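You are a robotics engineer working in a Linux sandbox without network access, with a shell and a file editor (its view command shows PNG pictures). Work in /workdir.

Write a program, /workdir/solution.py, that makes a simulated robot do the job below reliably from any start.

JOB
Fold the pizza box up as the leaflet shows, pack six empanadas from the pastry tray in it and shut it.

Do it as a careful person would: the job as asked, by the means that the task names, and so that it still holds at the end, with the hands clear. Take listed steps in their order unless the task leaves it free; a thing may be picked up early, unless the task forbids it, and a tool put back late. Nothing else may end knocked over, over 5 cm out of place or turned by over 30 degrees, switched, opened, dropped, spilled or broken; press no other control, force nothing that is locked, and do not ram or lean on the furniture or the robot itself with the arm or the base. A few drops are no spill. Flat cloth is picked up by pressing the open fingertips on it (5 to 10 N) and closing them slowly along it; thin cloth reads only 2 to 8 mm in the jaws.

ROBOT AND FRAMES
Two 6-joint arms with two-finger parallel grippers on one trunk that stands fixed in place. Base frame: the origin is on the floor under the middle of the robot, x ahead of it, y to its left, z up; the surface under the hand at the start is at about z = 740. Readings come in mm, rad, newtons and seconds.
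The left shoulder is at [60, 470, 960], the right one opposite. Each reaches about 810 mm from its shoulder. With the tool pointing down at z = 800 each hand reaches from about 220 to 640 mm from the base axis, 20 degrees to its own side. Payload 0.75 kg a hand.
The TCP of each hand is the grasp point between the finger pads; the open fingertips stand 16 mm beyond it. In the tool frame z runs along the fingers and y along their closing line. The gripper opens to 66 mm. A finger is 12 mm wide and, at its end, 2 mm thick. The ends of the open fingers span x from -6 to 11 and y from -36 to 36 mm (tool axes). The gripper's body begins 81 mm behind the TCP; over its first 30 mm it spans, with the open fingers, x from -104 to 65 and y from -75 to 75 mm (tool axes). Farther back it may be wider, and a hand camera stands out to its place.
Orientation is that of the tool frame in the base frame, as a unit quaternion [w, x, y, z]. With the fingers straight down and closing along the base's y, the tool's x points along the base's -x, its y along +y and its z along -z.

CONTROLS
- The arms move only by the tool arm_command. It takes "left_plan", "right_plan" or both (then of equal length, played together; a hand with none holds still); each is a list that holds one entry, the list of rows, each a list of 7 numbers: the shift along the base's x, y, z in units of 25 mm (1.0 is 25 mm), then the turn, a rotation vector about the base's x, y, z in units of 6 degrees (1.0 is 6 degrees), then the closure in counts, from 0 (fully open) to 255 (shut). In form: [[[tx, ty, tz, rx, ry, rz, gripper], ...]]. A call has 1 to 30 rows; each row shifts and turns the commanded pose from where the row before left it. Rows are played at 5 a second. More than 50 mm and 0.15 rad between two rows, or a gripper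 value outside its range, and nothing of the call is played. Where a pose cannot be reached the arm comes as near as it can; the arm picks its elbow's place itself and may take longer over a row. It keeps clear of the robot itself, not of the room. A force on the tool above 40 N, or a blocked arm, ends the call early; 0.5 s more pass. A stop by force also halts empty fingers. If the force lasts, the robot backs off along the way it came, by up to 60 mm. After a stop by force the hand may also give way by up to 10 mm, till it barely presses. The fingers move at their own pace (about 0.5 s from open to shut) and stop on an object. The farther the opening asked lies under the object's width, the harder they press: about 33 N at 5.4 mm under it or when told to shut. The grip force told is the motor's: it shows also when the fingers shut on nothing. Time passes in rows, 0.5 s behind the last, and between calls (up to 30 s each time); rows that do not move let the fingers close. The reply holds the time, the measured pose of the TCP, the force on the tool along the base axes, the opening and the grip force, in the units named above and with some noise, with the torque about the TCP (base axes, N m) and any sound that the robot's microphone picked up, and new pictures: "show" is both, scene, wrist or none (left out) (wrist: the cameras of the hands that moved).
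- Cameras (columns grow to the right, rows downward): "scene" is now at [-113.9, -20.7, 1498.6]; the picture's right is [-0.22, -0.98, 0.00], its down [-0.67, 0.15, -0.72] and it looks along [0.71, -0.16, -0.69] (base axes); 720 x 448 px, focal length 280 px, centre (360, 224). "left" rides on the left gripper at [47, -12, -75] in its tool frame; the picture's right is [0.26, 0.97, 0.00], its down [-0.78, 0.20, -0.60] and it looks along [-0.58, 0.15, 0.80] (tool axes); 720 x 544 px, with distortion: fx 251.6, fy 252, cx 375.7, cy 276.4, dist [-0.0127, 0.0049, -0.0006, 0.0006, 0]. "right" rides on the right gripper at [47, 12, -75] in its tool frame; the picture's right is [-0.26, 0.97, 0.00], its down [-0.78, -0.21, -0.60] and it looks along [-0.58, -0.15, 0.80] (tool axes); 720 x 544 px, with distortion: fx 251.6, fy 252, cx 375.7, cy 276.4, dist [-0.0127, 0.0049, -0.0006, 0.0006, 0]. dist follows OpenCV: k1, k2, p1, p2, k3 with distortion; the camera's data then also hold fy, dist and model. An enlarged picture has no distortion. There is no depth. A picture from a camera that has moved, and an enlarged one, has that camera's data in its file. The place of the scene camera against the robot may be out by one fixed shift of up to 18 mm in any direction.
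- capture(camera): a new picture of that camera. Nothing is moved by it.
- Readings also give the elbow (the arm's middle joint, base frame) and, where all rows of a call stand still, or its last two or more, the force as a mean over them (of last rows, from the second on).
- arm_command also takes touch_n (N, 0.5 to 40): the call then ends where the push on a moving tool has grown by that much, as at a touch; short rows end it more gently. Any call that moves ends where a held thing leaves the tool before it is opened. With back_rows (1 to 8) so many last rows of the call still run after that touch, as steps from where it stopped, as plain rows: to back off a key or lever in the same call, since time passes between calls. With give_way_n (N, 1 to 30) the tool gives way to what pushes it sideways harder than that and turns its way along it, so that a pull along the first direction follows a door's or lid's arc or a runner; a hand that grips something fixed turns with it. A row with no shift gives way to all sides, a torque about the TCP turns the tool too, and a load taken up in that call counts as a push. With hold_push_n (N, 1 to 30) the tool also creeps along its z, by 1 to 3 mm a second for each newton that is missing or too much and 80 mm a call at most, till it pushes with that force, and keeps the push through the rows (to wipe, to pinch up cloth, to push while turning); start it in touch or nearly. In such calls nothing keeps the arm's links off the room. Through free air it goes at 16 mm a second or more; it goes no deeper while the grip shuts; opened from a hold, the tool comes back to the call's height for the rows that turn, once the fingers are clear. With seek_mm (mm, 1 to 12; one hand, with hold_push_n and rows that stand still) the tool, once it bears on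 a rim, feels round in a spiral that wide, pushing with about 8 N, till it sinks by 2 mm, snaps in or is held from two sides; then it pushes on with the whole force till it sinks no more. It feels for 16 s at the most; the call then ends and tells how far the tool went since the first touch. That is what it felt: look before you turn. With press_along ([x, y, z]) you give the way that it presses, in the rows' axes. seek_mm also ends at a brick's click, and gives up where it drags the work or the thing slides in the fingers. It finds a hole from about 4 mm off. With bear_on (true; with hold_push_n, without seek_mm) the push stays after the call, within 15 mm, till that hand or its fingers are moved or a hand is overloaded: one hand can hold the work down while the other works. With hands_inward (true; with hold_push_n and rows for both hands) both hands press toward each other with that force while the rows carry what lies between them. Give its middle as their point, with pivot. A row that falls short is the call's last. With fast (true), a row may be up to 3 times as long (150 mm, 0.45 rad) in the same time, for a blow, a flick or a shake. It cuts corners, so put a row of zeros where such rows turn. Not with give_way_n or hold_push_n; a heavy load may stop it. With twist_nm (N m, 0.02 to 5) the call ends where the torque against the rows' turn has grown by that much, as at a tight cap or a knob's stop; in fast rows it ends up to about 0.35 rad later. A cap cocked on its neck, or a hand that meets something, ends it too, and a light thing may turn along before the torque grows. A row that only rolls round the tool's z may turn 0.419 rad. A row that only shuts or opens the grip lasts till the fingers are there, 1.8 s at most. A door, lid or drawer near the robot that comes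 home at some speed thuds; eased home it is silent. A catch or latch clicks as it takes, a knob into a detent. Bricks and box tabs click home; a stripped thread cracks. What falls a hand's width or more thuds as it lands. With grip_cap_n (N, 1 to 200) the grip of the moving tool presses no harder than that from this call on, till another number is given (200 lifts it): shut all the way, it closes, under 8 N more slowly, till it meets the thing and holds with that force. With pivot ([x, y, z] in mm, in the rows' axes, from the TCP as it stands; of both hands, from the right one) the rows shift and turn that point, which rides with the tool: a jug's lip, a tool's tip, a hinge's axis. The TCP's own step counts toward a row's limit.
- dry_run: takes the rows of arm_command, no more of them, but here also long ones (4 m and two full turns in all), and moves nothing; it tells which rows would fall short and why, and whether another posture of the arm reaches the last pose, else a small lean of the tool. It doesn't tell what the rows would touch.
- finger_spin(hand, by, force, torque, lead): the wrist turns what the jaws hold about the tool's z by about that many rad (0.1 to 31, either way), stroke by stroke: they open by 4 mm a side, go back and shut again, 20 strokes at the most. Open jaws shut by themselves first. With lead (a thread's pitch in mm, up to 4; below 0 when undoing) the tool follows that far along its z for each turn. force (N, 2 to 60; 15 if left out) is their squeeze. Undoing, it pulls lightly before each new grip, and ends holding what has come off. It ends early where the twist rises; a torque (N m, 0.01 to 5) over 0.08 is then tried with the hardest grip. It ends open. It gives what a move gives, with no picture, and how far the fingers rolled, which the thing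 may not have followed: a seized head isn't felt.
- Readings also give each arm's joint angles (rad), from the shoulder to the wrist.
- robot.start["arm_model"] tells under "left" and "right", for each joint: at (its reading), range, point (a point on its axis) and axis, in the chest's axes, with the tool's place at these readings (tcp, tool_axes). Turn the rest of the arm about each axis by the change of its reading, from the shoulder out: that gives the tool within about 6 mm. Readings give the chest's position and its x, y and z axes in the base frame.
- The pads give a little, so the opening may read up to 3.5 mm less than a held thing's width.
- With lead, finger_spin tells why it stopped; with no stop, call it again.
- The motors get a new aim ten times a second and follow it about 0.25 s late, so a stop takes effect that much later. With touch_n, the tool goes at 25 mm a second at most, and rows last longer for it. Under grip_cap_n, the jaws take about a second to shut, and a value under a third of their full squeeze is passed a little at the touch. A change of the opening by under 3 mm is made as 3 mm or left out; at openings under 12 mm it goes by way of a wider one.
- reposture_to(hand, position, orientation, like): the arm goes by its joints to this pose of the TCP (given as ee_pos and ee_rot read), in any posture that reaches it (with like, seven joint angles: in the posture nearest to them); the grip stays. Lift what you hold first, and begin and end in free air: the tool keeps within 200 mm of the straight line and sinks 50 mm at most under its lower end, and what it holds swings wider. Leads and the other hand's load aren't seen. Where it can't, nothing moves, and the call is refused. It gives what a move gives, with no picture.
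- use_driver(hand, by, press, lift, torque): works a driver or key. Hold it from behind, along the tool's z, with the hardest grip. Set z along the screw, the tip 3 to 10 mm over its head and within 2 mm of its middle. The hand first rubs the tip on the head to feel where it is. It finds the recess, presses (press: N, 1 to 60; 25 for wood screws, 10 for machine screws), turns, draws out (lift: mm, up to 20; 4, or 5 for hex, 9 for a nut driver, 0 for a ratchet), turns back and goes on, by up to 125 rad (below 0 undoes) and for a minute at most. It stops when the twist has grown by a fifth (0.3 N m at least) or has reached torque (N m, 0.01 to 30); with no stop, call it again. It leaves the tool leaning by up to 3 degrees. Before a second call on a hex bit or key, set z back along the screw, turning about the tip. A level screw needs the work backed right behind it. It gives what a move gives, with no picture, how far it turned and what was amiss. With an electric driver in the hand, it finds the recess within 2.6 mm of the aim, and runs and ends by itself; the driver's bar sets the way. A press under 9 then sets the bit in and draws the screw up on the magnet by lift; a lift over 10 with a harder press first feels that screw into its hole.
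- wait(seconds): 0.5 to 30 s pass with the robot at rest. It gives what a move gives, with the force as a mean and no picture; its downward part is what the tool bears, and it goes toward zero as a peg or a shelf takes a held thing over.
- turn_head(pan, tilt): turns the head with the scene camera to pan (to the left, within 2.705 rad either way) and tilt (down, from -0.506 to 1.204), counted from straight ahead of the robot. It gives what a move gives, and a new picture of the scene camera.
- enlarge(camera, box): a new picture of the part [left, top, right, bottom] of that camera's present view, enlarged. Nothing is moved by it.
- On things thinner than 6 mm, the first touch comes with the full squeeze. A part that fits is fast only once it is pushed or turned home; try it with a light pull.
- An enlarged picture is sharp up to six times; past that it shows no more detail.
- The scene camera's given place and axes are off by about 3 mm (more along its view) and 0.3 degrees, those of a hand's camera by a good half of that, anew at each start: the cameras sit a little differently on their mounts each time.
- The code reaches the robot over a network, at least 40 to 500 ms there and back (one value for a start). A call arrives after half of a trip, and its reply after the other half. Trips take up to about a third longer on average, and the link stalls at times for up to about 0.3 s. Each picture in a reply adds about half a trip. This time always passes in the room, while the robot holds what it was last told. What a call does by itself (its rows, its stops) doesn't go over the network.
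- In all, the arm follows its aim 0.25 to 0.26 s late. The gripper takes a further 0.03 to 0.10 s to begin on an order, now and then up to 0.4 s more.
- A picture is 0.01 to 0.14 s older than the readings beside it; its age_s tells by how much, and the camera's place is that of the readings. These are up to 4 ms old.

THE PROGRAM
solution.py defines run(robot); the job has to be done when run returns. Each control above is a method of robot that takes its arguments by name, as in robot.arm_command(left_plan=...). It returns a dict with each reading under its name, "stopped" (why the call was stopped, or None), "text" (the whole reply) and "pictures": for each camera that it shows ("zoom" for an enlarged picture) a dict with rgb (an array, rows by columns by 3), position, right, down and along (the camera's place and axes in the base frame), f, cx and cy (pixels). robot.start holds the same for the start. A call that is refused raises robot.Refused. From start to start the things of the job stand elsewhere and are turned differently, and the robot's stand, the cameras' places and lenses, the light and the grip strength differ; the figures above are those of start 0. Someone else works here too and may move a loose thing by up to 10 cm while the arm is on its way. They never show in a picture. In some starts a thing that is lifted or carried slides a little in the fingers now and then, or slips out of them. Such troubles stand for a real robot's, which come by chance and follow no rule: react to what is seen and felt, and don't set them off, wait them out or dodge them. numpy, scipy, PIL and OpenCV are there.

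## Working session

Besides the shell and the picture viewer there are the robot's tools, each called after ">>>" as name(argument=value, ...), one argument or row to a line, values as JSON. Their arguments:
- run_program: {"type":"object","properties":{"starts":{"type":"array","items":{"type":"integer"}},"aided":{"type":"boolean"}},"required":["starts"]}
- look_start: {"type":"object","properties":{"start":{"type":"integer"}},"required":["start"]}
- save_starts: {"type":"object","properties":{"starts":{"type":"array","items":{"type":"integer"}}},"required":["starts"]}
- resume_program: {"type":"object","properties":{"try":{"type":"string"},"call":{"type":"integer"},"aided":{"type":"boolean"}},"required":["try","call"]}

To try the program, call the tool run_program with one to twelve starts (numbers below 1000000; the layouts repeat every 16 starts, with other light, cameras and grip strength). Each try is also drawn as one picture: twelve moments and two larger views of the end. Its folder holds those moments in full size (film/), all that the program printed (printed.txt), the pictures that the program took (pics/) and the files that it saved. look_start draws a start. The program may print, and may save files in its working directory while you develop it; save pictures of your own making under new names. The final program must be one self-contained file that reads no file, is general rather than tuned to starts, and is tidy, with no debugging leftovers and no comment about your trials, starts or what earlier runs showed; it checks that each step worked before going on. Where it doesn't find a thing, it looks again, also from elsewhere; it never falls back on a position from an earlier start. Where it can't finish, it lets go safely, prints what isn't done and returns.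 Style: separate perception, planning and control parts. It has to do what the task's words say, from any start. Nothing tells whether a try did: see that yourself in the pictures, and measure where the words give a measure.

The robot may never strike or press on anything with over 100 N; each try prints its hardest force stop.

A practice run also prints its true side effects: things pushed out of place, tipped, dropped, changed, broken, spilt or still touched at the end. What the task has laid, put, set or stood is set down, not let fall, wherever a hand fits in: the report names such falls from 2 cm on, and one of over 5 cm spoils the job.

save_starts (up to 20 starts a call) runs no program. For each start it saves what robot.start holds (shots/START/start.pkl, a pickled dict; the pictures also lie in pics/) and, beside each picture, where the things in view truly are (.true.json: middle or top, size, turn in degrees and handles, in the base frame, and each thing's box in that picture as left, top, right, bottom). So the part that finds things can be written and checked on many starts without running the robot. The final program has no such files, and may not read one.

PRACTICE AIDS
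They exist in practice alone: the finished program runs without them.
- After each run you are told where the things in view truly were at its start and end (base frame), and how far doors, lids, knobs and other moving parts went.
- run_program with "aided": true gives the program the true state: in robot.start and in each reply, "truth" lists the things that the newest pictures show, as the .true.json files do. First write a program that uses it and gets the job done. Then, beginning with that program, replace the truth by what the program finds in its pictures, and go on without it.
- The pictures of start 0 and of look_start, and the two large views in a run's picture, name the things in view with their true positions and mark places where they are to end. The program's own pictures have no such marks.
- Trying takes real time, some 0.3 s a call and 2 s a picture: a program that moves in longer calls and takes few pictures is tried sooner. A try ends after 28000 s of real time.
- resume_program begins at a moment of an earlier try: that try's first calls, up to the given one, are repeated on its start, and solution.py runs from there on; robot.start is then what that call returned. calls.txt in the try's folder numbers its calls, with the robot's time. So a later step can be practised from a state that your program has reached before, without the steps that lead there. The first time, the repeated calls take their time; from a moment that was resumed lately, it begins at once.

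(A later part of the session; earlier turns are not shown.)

>>> run_program(
  starts=[5,6,9],
  aided=true,
)

```text
start 5: the program ran to its end; ended at 374 s after 222 calls; force stops 0; side effects: none; picture: runs/066_start5/film.png
truly, at the start (base frame, mm): pizza box middle [397.0, -354.0, 741.0], turned 180.0 degrees; empanada middle [448.0, -16.0, 758.0], turned -89.0 degrees; pizza box inside top [397.0, -356.0, 743.0], turned 180.0 degrees; empanada middle [531.0, -18.0, 758.0], turned -96.0 degrees; empanada middle [368.0, 103.0, 758.0], turned -88.0 degrees; empanada middle [365.0, -13.0, 758.0], turned -95.0 degrees; empanada middle [534.0, 98.0, 758.0], turned -90.0 degrees; empanada middle [451.0, 100.0, 758.0], turned -94.0 degrees; pizza box front wall middle [397.0, -218.0, 741.0], turned to -0.0 degrees (shut 90.0, open 0.0); pizza box wall top middle [397.0, -190.0, 741.0], turned to -0.0 degrees (shut 90.0, open 0.0); pizza box inner wall middle [397.0, -163.0, 741.0], turned to 0.0 degrees (shut 90.0, open 0.0); pizza box right front ear middle [246.0, -216.0, 741.0], turned to 0.0 degrees (shut 90.0, open 0.0); pizza box right side middle [245.0, -354.0, 741.0], turned to 0.0 degrees (shut 90.0, open 0.0); pizza box left front ear middle [548.0, -217.0, 741.0], turned to 0.0 degrees (shut 90.0, open 0.0); pizza box left side middle [548.0, -354.0, 741.0], turned to 0.0 degrees (shut 90.0, open 0.0); pastry tray middle [450.0, 42.0, 746.0], turned -92.0 degrees
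truly, at the end (base frame, mm): pizza box middle [406.0, -342.0, 742.0], turned -175.0 degrees; empanada middle [448.0, -16.0, 758.0], turned -89.0 degrees; pizza box inside top [407.0, -344.0, 743.0], turned -175.0 degrees; empanada middle [531.0, -18.0, 758.0], turned -96.0 degrees; empanada middle [368.0, 103.0, 758.0], turned -88.0 degrees; empanada middle [365.0, -13.0, 758.0], turned -95.0 degrees; empanada middle [534.0, 98.0, 758.0], turned -90.0 degrees; empanada middle [451.0, 100.0, 758.0], turned -94.0 degrees; pizza box left lid wing middle [572.0, -599.0, 742.0], turned to 2.9 degrees (shut 90.0, open 0.0); pizza box lid flap middle [443.0, -734.0, 742.0], turned to 0.1 degrees (shut 90.0, open 0.0); pizza box lid middle [431.0, -608.0, 741.0], turned to 0.0 degrees (shut 90.0, open 0.0); pizza box left back ear middle [569.0, -463.0, 742.0], turned to 0.0 degrees (shut 90.0, open 0.0); pizza box back wall middle [419.0, -478.0, 742.0], turned to -0.0 degrees (shut 90.0, open 0.0); pizza box right lid wing middle [290.0, -625.0, 742.0], turned to 0.0 degrees (shut 90.0, open 0.0); pizza box left side middle [557.0, -328.0, 742.0], turned to 0.0 degrees (shut 90.0, open 0.0); pizza box right back ear middle [269.0, -491.0, 742.0], turned to 0.0 degrees (shut 90.0, open 0.0)
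truly, parts that move: pizza box front wall turns from 90 (shut) to 0 (open) degrees: -0 at the start, -0 to 0.1 on the way, 0 at the end; pizza box wall top turns from 90 (shut) to 0 (open) degrees: -0 at the start, -0 to -0 on the way, -0 at the end; pizza box inner wall turns from 90 (shut) to 0 (open) degrees: 0 at the start, 0 to 0 on the way, 0 at the end; pizza box right front ear turns from 90 (shut) to 0 (open) degrees: 0 at the start, 0 to 0 on the way, 0 at the end; pizza box right side turns from 90 (shut) to 0 (open) degrees: 0 at the start, 0 to 0 on the way, 0 at the end; pizza box left front ear turns from 90 (shut) to 0 (open) degrees: 0 at the start, 0 to 0 on the way, 0 at the end; pizza box left side turns from 90 (shut) to 0 (open) degrees: 0 at the start, 0 to 13.3 on the way, 0 at the end; pizza box lid turns from 90 (shut) to 0 (open) degrees: 0 at the start, 0 to 0 on the way, 0 at the end

start 6: the program ran to its end; ended at 402 s after 244 calls; force stops 0; side effects: none; picture: runs/066_start6/film.png
truly, at the start (base frame, mm): pizza box middle [403.0, -372.0, 741.0], turned -178.0 degrees; empanada middle [327.0, -11.0, 758.0], turned -92.0 degrees; pizza box inside top [403.0, -374.0, 743.0], turned -178.0 degrees; empanada middle [421.0, 96.0, 758.0], turned -93.0 degrees; empanada middle [256.0, 112.0, 758.0], turned -91.0 degrees; empanada middle [410.0, -19.0, 758.0], turned -99.0 degrees; empanada middle [338.0, 104.0, 758.0], turned -97.0 degrees; empanada middle [245.0, -3.0, 758.0], turned -98.0 degrees; pastry tray middle [333.0, 46.0, 746.0], turned -95.0 degrees; pizza box front wall middle [398.0, -236.0, 741.0], turned to -0.0 degrees (shut 90.0, open 0.0); pizza box wall top middle [397.0, -208.0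, 741.0], turned to -0.0 degrees (shut 90.0, open 0.0); pizza box inner wall middle [396.0, -181.0, 741.0], turned to 0.0 degrees (shut 90.0, open 0.0); pizza box right side middle [251.0, -378.0, 741.0], turned to 0.0 degrees (shut 90.0, open 0.0); pizza box left side middle [554.0, -367.0, 741.0], turned to 0.0 degrees (shut 90.0, open 0.0); pizza box back wall middle [407.0, -508.0, 741.0], turned to -0.0 degrees (shut 90.0, open 0.0); pizza box right front ear middle [247.0, -240.0, 741.0], turned to 0.0 degrees (shut 90.0, open 0.0)
truly, at the end (base frame, mm): pizza box middle [415.0, -334.0, 742.0], turned -176.0 degrees; empanada middle [327.0, -11.0, 758.0], turned -92.0 degrees; pizza box inside top [415.0, -336.0, 743.0], turned -176.0 degrees; empanada middle [421.0, 96.0, 758.0], turned -93.0 degrees; empanada middle [256.0, 112.0, 758.0], turned -91.0 degrees; empanada middle [410.0, -19.0, 758.0], turned -99.0 degrees; empanada middle [338.0, 104.0, 758.0], turned -97.0 degrees; empanada middle [245.0, -3.0, 758.0], turned -98.0 degrees; pizza box left lid wing middle [573.0, -595.0, 742.0], turned to 0.0 degrees (shut 90.0, open 0.0); pizza box lid flap middle [440.0, -727.0, 742.0], turned to 0.1 degrees (shut 90.0, open 0.0); pizza box lid middle [432.0, -601.0, 741.0], turned to 0.0 degrees (shut 90.0, open 0.0); pizza box left back ear middle [574.0, -460.0, 742.0], turned to 0.1 degrees (shut 90.0, open 0.0); pizza box back wall middle [424.0, -470.0, 742.0], turned to -0.0 degrees (shut 90.0, open 0.0); pizza box right lid wing middle [291.0, -613.0, 742.0], turned to 0.0 degrees (shut 90.0, open 0.0); pizza box left side middle [566.0, -325.0, 742.0], turned to 1.2 degrees (shut 90.0, open 0.0); pizza box right back ear middle [273.0, -479.0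, 742.0], turned to 0.1 degrees (shut 90.0, open 0.0)
truly, parts that move: pizza box front wall turns from 90 (shut) to 0 (open) degrees: -0 at the start, -0 to 0.1 on the way, 0 at the end; pizza box wall top turns from 90 (shut) to 0 (open) degrees: -0 at the start, -0 to -0 on the way, 0 at the end; pizza box inner wall turns from 90 (shut) to 0 (open) degrees: 0 at the start, 0 to 0 on the way, -0 at the end; pizza box right side turns from 90 (shut) to 0 (open) degrees: 0 at the start, 0 to 0 on the way, 0 at the end; pizza box left side turns from 90 (shut) to 0 (open) degrees: 0 at the start, 0 to 15.1 on the way, 1.2 at the end; pizza box back wall turns from 90 (shut) to 0 (open) degrees: -0 at the start, -0.1 to -0 on the way, -0 at the end; pizza box right front ear turns from 90 (shut) to 0 (open) degrees: 0 at the start, 0 to 0 on the way, 0 at the end; pizza box left front ear turns from 90 (shut) to 0 (open) degrees: 0 at the start, 0 to 0 on the way, 0 at the end

start 9: the program ran to its end; ended at 395 s after 237 calls; force stops 0; side effects: none; picture: runs/066_start9/film.png
truly, at the start (base frame, mm): pizza box middle [373.0, -314.0, 741.0], turned 172.0 degrees; empanada middle [408.0, 30.0, 758.0], turned -97.0 degrees; pizza box inside top [373.0, -315.0, 743.0], turned 172.0 degrees; empanada middle [414.0, 146.0, 758.0], turned -91.0 degrees; empanada middle [248.0, 155.0, 758.0], turned -89.0 degrees; empanada middle [325.0, 34.0, 758.0], turned -90.0 degrees; empanada middle [331.0, 150.0, 758.0], turned -95.0 degrees; empanada middle [242.0, 39.0, 758.0], turned -96.0 degrees; pastry tray middle [328.0, 92.0, 746.0], turned -93.0 degrees; pizza box front wall middle [392.0, -179.0, 741.0], turned to -0.0 degrees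 (shut 90.0, open 0.0); pizza box wall top middle [396.0, -151.0, 741.0], turned to -0.0 degrees (shut 90.0, open 0.0); pizza box inner wall middle [400.0, -124.0, 741.0], turned to 0.0 degrees (shut 90.0, open 0.0); pizza box left front ear middle [542.0, -198.0, 741.0], turned to 0.0 degrees (shut 90.0, open 0.0); pizza box left side middle [523.0, -335.0, 741.0], turned to 0.0 degrees (shut 90.0, open 0.0); pizza box right front ear middle [243.0, -157.0, 741.0], turned to 0.0 degrees (shut 90.0, open 0.0); pizza box right side middle [224.0, -293.0, 741.0], turned to 0.0 degrees (shut 90.0, open 0.0)
truly, at the end (base frame, mm): pizza box middle [411.0, -336.0, 742.0], turned -178.0 degrees; empanada middle [408.0, 30.0, 758.0], turned -97.0 degrees; pizza box inside top [411.0, -337.0, 743.0], turned -178.0 degrees; empanada middle [414.0, 146.0, 758.0], turned -91.0 degrees; empanada middle [248.0, 155.0, 758.0], turned -89.0 degrees; empanada middle [325.0, 34.0, 758.0], turned -90.0 degrees; empanada middle [331.0, 150.0, 758.0], turned -95.0 degrees; empanada middle [242.0, 39.0, 758.0], turned -96.0 degrees; pizza box left lid wing middle [564.0, -600.0, 742.0], turned to 0.1 degrees (shut 90.0, open 0.0); pizza box lid middle [423.0, -603.0, 741.0], turned to 0.0 degrees (shut 90.0, open 0.0); pizza box lid flap middle [428.0, -729.0, 742.0], turned to 0.2 degrees (shut 90.0, open 0.0); pizza box left back ear middle [568.0, -465.0, 742.0], turned to 0.5 degrees (shut 90.0, open 0.0); pizza box back wall middle [417.0, -472.0, 742.0], turned to -0.0 degrees (shut 90.0, open 0.0); pizza box right lid wing middle [281.0, -612.0, 742.0], turned to 0.0 degrees (shut 90.0, open 0.0); pizza box left side middle [562.0, -329.0, 742.0], turned to 0.1 degrees (shut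 90.0, open 0.0); pizza box right back ear middle [266.0, -478.0, 742.0], turned to 0.1 degrees (shut 90.0, open 0.0)
truly, parts that move: pizza box front wall turns from 90 (shut) to 0 (open) degrees: -0 at the start, -0 to 0.1 on the way, 0 at the end; pizza box wall top turns from 90 (shut) to 0 (open) degrees: -0 at the start, -0 to -0 on the way, 0 at the end; pizza box inner wall turns from 90 (shut) to 0 (open) degrees: 0 at the start, 0 to 0 on the way, -0 at the end; pizza box left front ear turns from 90 (shut) to 0 (open) degrees: 0 at the start, 0 to 0 on the way, 0 at the end; pizza box left side turns from 90 (shut) to 0 (open) degrees: 0 at the start, 0 to 14.3 on the way, 0.1 at the end; pizza box right front ear turns from 90 (shut) to 0 (open) degrees: 0 at the start, 0 to 0 on the way, 0 at the end; pizza box right side turns from 90 (shut) to 0 (open) degrees: 0 at the start, 0 to 0.1 on the way, 0.1 at the end; pizza box back wall turns from 90 (shut) to 0 (open) degrees: -0 at the start, -0.1 to -0 on the way, -0 at the end
```

```bash
cd /workdir; for d in runs/066*; do echo $d; grep -h -E "^T |stop|BL|Trace|OOR" $d/out.txt | cut -c1-330; done
```

```text
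runs/066_start5
T fs  N10 lat0 g0,0 dx-2.3 9.0(0.3,58,8) 9.5(0.3,58,8) 10.6(0.3,58,8) 11.3(0.4,58,10) 12.1(0.3,58,9) 13.0(0.3,58,9) 13.3(-0.2,58,9) 0.0(-10.9,52,0)  rest 0.0 #59
T fs  N17 lat6 g0,0 dx-0.4 0.3(-6.1,51,0)  rest 0.3 #76
T fs  N14 lat4 g0,25 dx-0.2 10.3(0.6,60,13) 0.1(-6.4,51,0)  rest 0.1 #88
T fs  N14 lat4 g-15,25 dx-0.7 0.4(-6.4,54,0) 0.4(-5.7,54,0)  rest 0.4 #100
T fs  N14 lat4 g15,15 dx-2.4 9.2(0.3,61,12) 9.1(-0.3,60,12) 9.7(-0.2,60,12) 10.3(-0.2,60,12) 11.4(-0.2,60,12) 11.4(-0.2,60,12) 12.2(-0.6,60,12) 0.0(-9.9,51,0)  rest 0.0 #124
T fw  N10 lat0 g0,0 dx-2.2 8.6(-0.4,60,9) 9.8(-0.4,60,9) 0.2(-6.4,51,2)  rest 0.2 #140
T fw  N17 lat6 g0,0 dx-3.2 8.9(0.2,59,16) 9.8(0.1,59,16) 10.8(0.2,59,15) 11.9(0.3,59,15) 12.6(0.2,59,15) 13.8(0.2,59,14) 14.0(0.1,59,16) 14.8(-0.2,59,16) 15.4(-0.5,58,15) 0.2(-9.9,50,0)  rest 0.2 #160
T fw  N14 lat4 g0,25 dx-0.1 9.8(0.5,62,12) 8.6(0.0,61,12) 9.2(-0.2,61,12) 10.2(-0.2,61,11) 11.0(-0.2,61,13) 12.0(-0.4,61,12) 12.5(-0.5,61,12) 0.8(-8.4,52,0)  rest 0.8 #186
T fw  N14 lat4 g-15,25 dx-3.5 9.8(0.7,59,13) 1.8(-3.7,51,0)  rest 1.8 #198
T fw  N14 lat4 g15,15 dx-3.1 10.4(1.0,60,13) 11.1(0.9,60,12) 11.9(0.8,60,12) 12.8(0.6,60,12) 13.2(0.6,60,12) 14.4(0.4,60,11) 15.2(0.4,60,12) 16.3(0.4,59,13) 16.8(0.0,59,12) 16.8(-0.1,59,12) 2.9(-9.8,49,0)  rest 2.9 #219
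runs/066_start6
T fs  N10 lat0 g0,0 dx0.0 9.8(0.4,60,8) 10.5(0.5,60,8) 11.1(0.4,60,8) 12.3(0.5,60,8) 13.0(0.5,60,8) 14.0(0.3,59,9) 14.0(0.2,59,9) 0.0(-11.1,51,0)  rest 0.0 #64
T fs  N17 lat6 g0,0 dx-0.1 8.6(-0.2,61,16) 8.8(-0.2,61,17) 9.7(-0.2,61,16) 10.6(-0.2,61,16) 11.6(-0.1,61,17) 12.7(-0.1,61,15) 13.3(-0.1,61,15) 14.5(-0.1,60,15) 15.1(-0.1,60,15) 0.0(-11.9,54,0)  rest 0.0 #84
T fs  N14 lat4 g0,25 dx-0.8 9.9(0.6,60,13) 7.7(-0.7,58,12) 8.4(-0.8,58,11) 0.9(-7.0,52,0)  rest 0.9 #98
T fs  N14 lat4 g-15,25 dx-1.1 1.1(-5.6,52,0) 1.1(-4.7,52,0)  rest 1.1 #110
T fs  N14 lat4 g15,15 dx-2.5 9.1(0.2,60,13) 8.8(-0.6,58,12) 9.7(-0.6,58,12) 10.0(-0.6,58,12) 11.2(-0.5,58,12) 12.0(-0.5,58,12) 12.9(-0.5,58,12) 13.1(-0.5,57,12) 14.1(-0.6,57,11) 15.0(-0.6,56,12) 0.6(-12.9,51,0)  rest 0.6 #137
T fw  N10 lat0 g0,0 dx-2.5 9.4(0.5,60,8) 10.0(0.5,60,8) 10.9(0.5,59,8) 11.7(0.4,59,8) 0.0(-7.6,52,0)  rest 0.0 #168
T fw  N17 lat6 g0,0 dx-0.9 8.9(0.4,60,16) 10.1(0.5,60,16) 10.7(0.5,60,16) 12.1(0.4,60,16) 12.5(0.3,60,16) 13.5(0.2,60,16) 14.0(-0.2,60,16) 0.0(-9.2,54,0)  rest 0.0 #186
T fw  N14 lat4 g0,25 dx-0.6 9.2(0.3,61,13) 7.9(-0.2,61,13) 8.7(-0.1,61,13) 9.9(-0.2,61,12) 10.9(-0.3,61,13) 11.1(-0.8,60,13) 11.7(-0.9,60,12) 0.0(-8.6,52,0)  rest 0.0 #204
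T fw  N14 lat4 g-15,25 dx-2.3 9.2(0.0,62,14) 0.7(-4.5,52,1)  rest 0.7 #216
T fw  N14 lat4 g15,15 dx-1.3 9.5(0.9,61,14) 10.1(0.9,61,14) 11.4(0.9,61,13) 12.1(0.8,61,13) 12.7(0.7,61,13) 12.7(-0.0,61,12) 0.0(-8.5,52,0)  rest 0.0 #241
runs/066_start9
T fs  N10 lat0 g0,0 dx-0.3 9.8(0.2,59,8) 10.5(0.3,59,8) 11.3(0.3,59,8) 12.0(0.2,59,8) 13.1(0.3,59,8) 14.1(0.2,59,9) 14.3(0.1,59,9) 0.0(-11.5,52,0)  rest 0.0 #72
T fs  N17 lat6 g0,0 dx-1.1 8.2(-0.0,59,19) 0.4(-6.6,52,0)  rest 0.4 #84
T fs  N14 lat4 g0,25 dx-1.0 9.9(0.4,60,12) 0.2(-6.3,53,0)  rest 0.2 #96
T fs  N14 lat4 g-15,25 dx-3.9 8.7(0.3,58,12) 0.4(-5.9,52,0)  rest 0.4 #108
T fs  N14 lat4 g15,15 dx-2.1 8.4(-0.2,59,12) 9.1(-0.3,59,12) 10.0(-0.2,59,12) -0.0(-8.4,50,0)  rest 0.0 #122
T fw  N10 lat0 g0,0 dx-3.1 9.3(0.4,59,9) 10.3(0.4,59,9) 11.3(0.5,59,8) 11.7(-0.0,59,8) 0.0(-7.4,51,0)  rest 0.0 #158
T fw  N17 lat6 g0,0 dx-0.2 9.2(0.1,61,16) 9.8(0.1,61,15) 11.2(0.0,61,15) 11.8(-0.1,60,14) 12.5(-0.1,60,15) 13.6(-0.2,60,15) 14.3(-0.5,60,15) 0.1(-9.4,52,0)  rest 0.1 #176
T fw  N14 lat4 g0,25 dx-0.7 9.2(0.1,61,12) 8.1(-0.5,61,11) 8.4(-0.5,61,12) 9.9(-0.5,61,15) 10.5(-0.5,61,15) 11.8(-0.7,61,15) 11.9(-0.8,61,15) 13.2(-1.0,61,14) 0.1(-9.2,52,0)  rest 0.1 #195
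T fw  N14 lat4 g-15,25 dx-5.5 8.0(-0.1,58,12) 0.8(-3.9,49,0)  rest 0.8 #215
T fw  N14 lat4 g15,15 dx-0.5 9.5(0.8,61,12) 9.9(0.8,61,12) 11.1(0.7,61,12) 12.0(0.5,61,12) 12.8(0.6,61,15) 13.5(0.3,61,15) 13.8(0.2,61,15) 14.4(-0.3,61,14) 0.0(-9.4,52,0)  rest 0.1 #234
```

```bash
cd /workdir; wc -l src/*.py; cat src/10_geometry.py src/20_box.py
```

```text
   75 src/10_geometry.py
  125 src/20_box.py
  238 src/30_view.py
   75 src/40_things.py
   65 src/45_eyes.py
  320 src/50_arm.py
  315 src/60_plan.py
  514 src/70_job.py
 1727 total
"""Folds a pizza box from its flat blank, packs six empanadas in it and shuts it.

Parts: geometry, box model, perception, arm control, planning, job.
Lengths are in mm, forces in N, and angles in degrees unless they are joint angles.
"""
import copy
import itertools
import re
from collections import namedtuple
from contextlib import suppress
from functools import partial

import cv2
import numpy as np
from scipy.ndimage import binary_fill_holes, map_coordinates
from scipy.spatial.transform import Rotation

TABLE = 740.0
UP = np.array([0.0, 0.0, 1.0])
DOWN = np.diag([-1.0, 1.0, -1.0])       # fingers down, closing along y
norm = np.linalg.norm


class Failure(Exception):
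    """A step of the job could not be done."""


class Blocked(Failure):
    """A hand met something or could not reach its pose."""


# =============================================================================
# Geometry
# =============================================================================

def cos(angle):
    return np.cos(np.radians(angle))


def sin(angle):
    return np.sin(np.radians(angle))


def rx(angle):
    c, s = cos(angle), sin(angle)
    return np.array([[1, 0, 0], [0, c, -s], [0, s, c]])


def ry(angle):
    c, s = cos(angle), sin(angle)
    return np.array([[c, 0, s], [0, 1, 0], [-s, 0, c]])


def rz(angle):
    c, s = cos(angle), sin(angle)
    return np.array([[c, -s, 0], [s, c, 0], [0, 0, 1]])


def rotvec(matrix):
    return Rotation.from_matrix(matrix).as_rotvec()


def rotation(vector):
    return cv2.Rodrigues(np.asarray(vector, float))[0]


def wrap(angle, period=360.0):
    return (angle + period / 2) % period - period / 2


def swing(angle):
    """Direction, as (inward, up), of a panel that has been folded up by this angle."""
    return np.array([-cos(angle), sin(angle)])


# =============================================================================
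# Box model
#
# Box frame: origin under the middle of the base, +Y toward the front wall,
# +X toward the far side. Panels are given as they lie in the flat blank.
# =============================================================================

CARD = 3.0
SIDE_X, EAR_Y, WALL_Y, WING_X = 126.5, 108.2, 111.6, 122.0
WALL, TOP, INNER, LID, SIDE, WING, FLAP = 49.3, 6.6, 47.0, 213.1, 49.5, 40.3, 41.2
TOP_Y = WALL_Y + WALL
INNER_Y = TOP_Y + TOP
FLAP_Y = -(WALL_Y + WALL + LID)


class Panel:
    """A stiff piece of card, hinged to its parent, with points along its outline."""

    def __init__(self, parent, hinge, out, outline, creases, holes=()):
        self.parent = parent
        self.hinge = np.array([*hinge, CARD / 2])
        self.out = np.array([*out, 0.0])
        self.axis = np.cross(self.out, UP)
        self.outline = np.array(outline, float)
        self.length = float(((self.outline - hinge) @ out).max())
        points, normals, cut = [], [], []
        for k, ring in enumerate(np.array(ring, float) for ring in (outline, *holes)):
            sense = np.sign(cv2.contourArea(ring.astype(np.float32), True)) * (-1 if k else 1)
            for i, (a, b) in enumerate(zip(ring, np.roll(ring, -1, axis=0))):
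                size = norm(b - a)
                for t in np.linspace(2.5, size - 2.5, int(size / 6) + 1) if size > 9 else []:
                    points.append(a + t * (b - a) / size)
                    normals.append(sense * np.array([b[1] - a[1], a[0] - b[0]]) / size)
                    cut.append(k > 0 or i not in creases)
        self.points, self.normals = np.reshape(points, (-1, 2)), np.reshape(normals, (-1, 2))
        self.cut = np.array(cut, bool)
        hull = cv2.convexHull(self.outline.astype(np.float32))[:, 0].astype(float)
        sides = np.roll(hull, -1, axis=0) - hull
        self.bounds = np.c_[sides[:, 1], -sides[:, 0]] / norm(sides, axis=1)[:, None]
        self.limits = np.sum(self.bounds * hull, axis=1)


def make_panels():
    def mirrored(half):
        return half + [(-x, y) for x, y in reversed(half)]

    slots = [[(s * 52, 102.7), (s * 88, 102.7), (s * 88, 106.5), (s * 52, 106.5)] for s in (1, -1)]
    panels = {"base": Panel(None, (0, 0), (1, 0),
                            mirrored([(SIDE_X, -WALL_Y), (SIDE_X, WALL_Y)]), range(4), slots)}
    for name, s in (("far", 1), ("near", -1)):
        panels[name + " side"] = Panel(
            "base", (s * SIDE_X, 0), (s, 0),
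            [(s * SIDE_X, -EAR_Y), (s * 176, -EAR_Y), (s * 176, EAR_Y), (s * SIDE_X, EAR_Y)],
            (0, 2, 3))
        for end, e, tip, shoulder in (("front", 1, 167.9, 147.7), ("back", -1, 163.2, 144.4)):
            outline = [(130.5, EAR_Y), (130.5, tip), (164.2, tip), (174.1, shoulder), (174.1, EAR_Y)]
            panels[f"{name} {end} ear"] = Panel(name + " side", (s * SIDE_X, e * EAR_Y), (0, e),
                                                [(s * x, e * y) for x, y in outline], (4,))
    panels["front wall"] = Panel("base", (0, WALL_Y), (0, 1),
                                 mirrored([(128.7, WALL_Y), (128.7, TOP_Y)]), (1, 3))
    panels["wall top"] = Panel("front wall", (0, TOP_Y), (0, 1),
                               mirrored([(124.4, TOP_Y), (124.4, INNER_Y)]), (1, 3))
    panels["inner wall"] = Panel(
        "wall top", (0, INNER_Y), (0, 1),
        mirrored([(124.4, INNER_Y), (121.7, 214.3), (88, 214.3), (86, 217.4), (57, 217.4),
                  (55, 214.5)]), (11,))
    panels["back wall"] = Panel("base", (0, -WALL_Y), (0, -1),
                                mirrored([(127.6, -WALL_Y), (127.6, -TOP_Y)]), (1, 3))
    panels["lid"] = Panel("back wall", (0, -TOP_Y), (0, -1),
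                          mirrored([(WING_X, -TOP_Y), (WING_X, FLAP_Y)]), range(4))
    for name, s in (("far", 1), ("near", -1)):
        outline = [(WING_X, -166.4), (132, -173), (147, -185.5), (162.3, -210), (162.3, -353),
                   (WING_X, -367.9)]
        panels[name + " wing"] = Panel("lid", (s * WING_X, 0), (s, 0),
                                       [(s * x, y) for x, y in outline], (5,))
    panels["flap"] = Panel("lid", (0, FLAP_Y), (0, -1),
                           mirrored([(116.5, FLAP_Y), (105, FLAP_Y - FLAP)]), (3,))
    return panels


PANELS = make_panels()


class Box:
    """Where the box stands (x, y, yaw) and how far each of its creases is folded."""

    def __init__(self, x, y, yaw):
        self.state = {"x": x, "y": y, "yaw": yaw, **dict.fromkeys(PANELS, 0.0)}

    def __getitem__(self, name):
        return self.state[name]

    def changed(self, values):
        box = copy.copy(self)
        box.state = {**self.state, **values}
        return box

    @property
    def origin(self):
        return np.array([self["x"], self["y"], TABLE])

    @property
    def axes(self):
        return rz(self["yaw"])

    def at(self, x, y, z):
        return self.origin + self.axes @ [x, y, z]

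    def local(self, point):
        return (point - self.origin) @ self.axes

    def frames(self):
        """For each panel, the turn and shift that take it from the flat blank to its place."""
        frames = {None: (self.axes, self.origin)}
        for name, panel in PANELS.items():
            turn, shift = frames[panel.parent]
            fold = rotation(panel.axis * np.radians(self[name]))
            frames[name] = (turn @ fold, shift + turn @ (panel.hinge - fold @ panel.hinge))
        return [frames[name] for name in PANELS]

    def outlines(self):
        return [np.c_[panel.outline, np.full(len(panel.outline), CARD / 2)] @ turn.T + shift
                for panel, (turn, shift) in zip(PANELS.values(), self.frames())]
```

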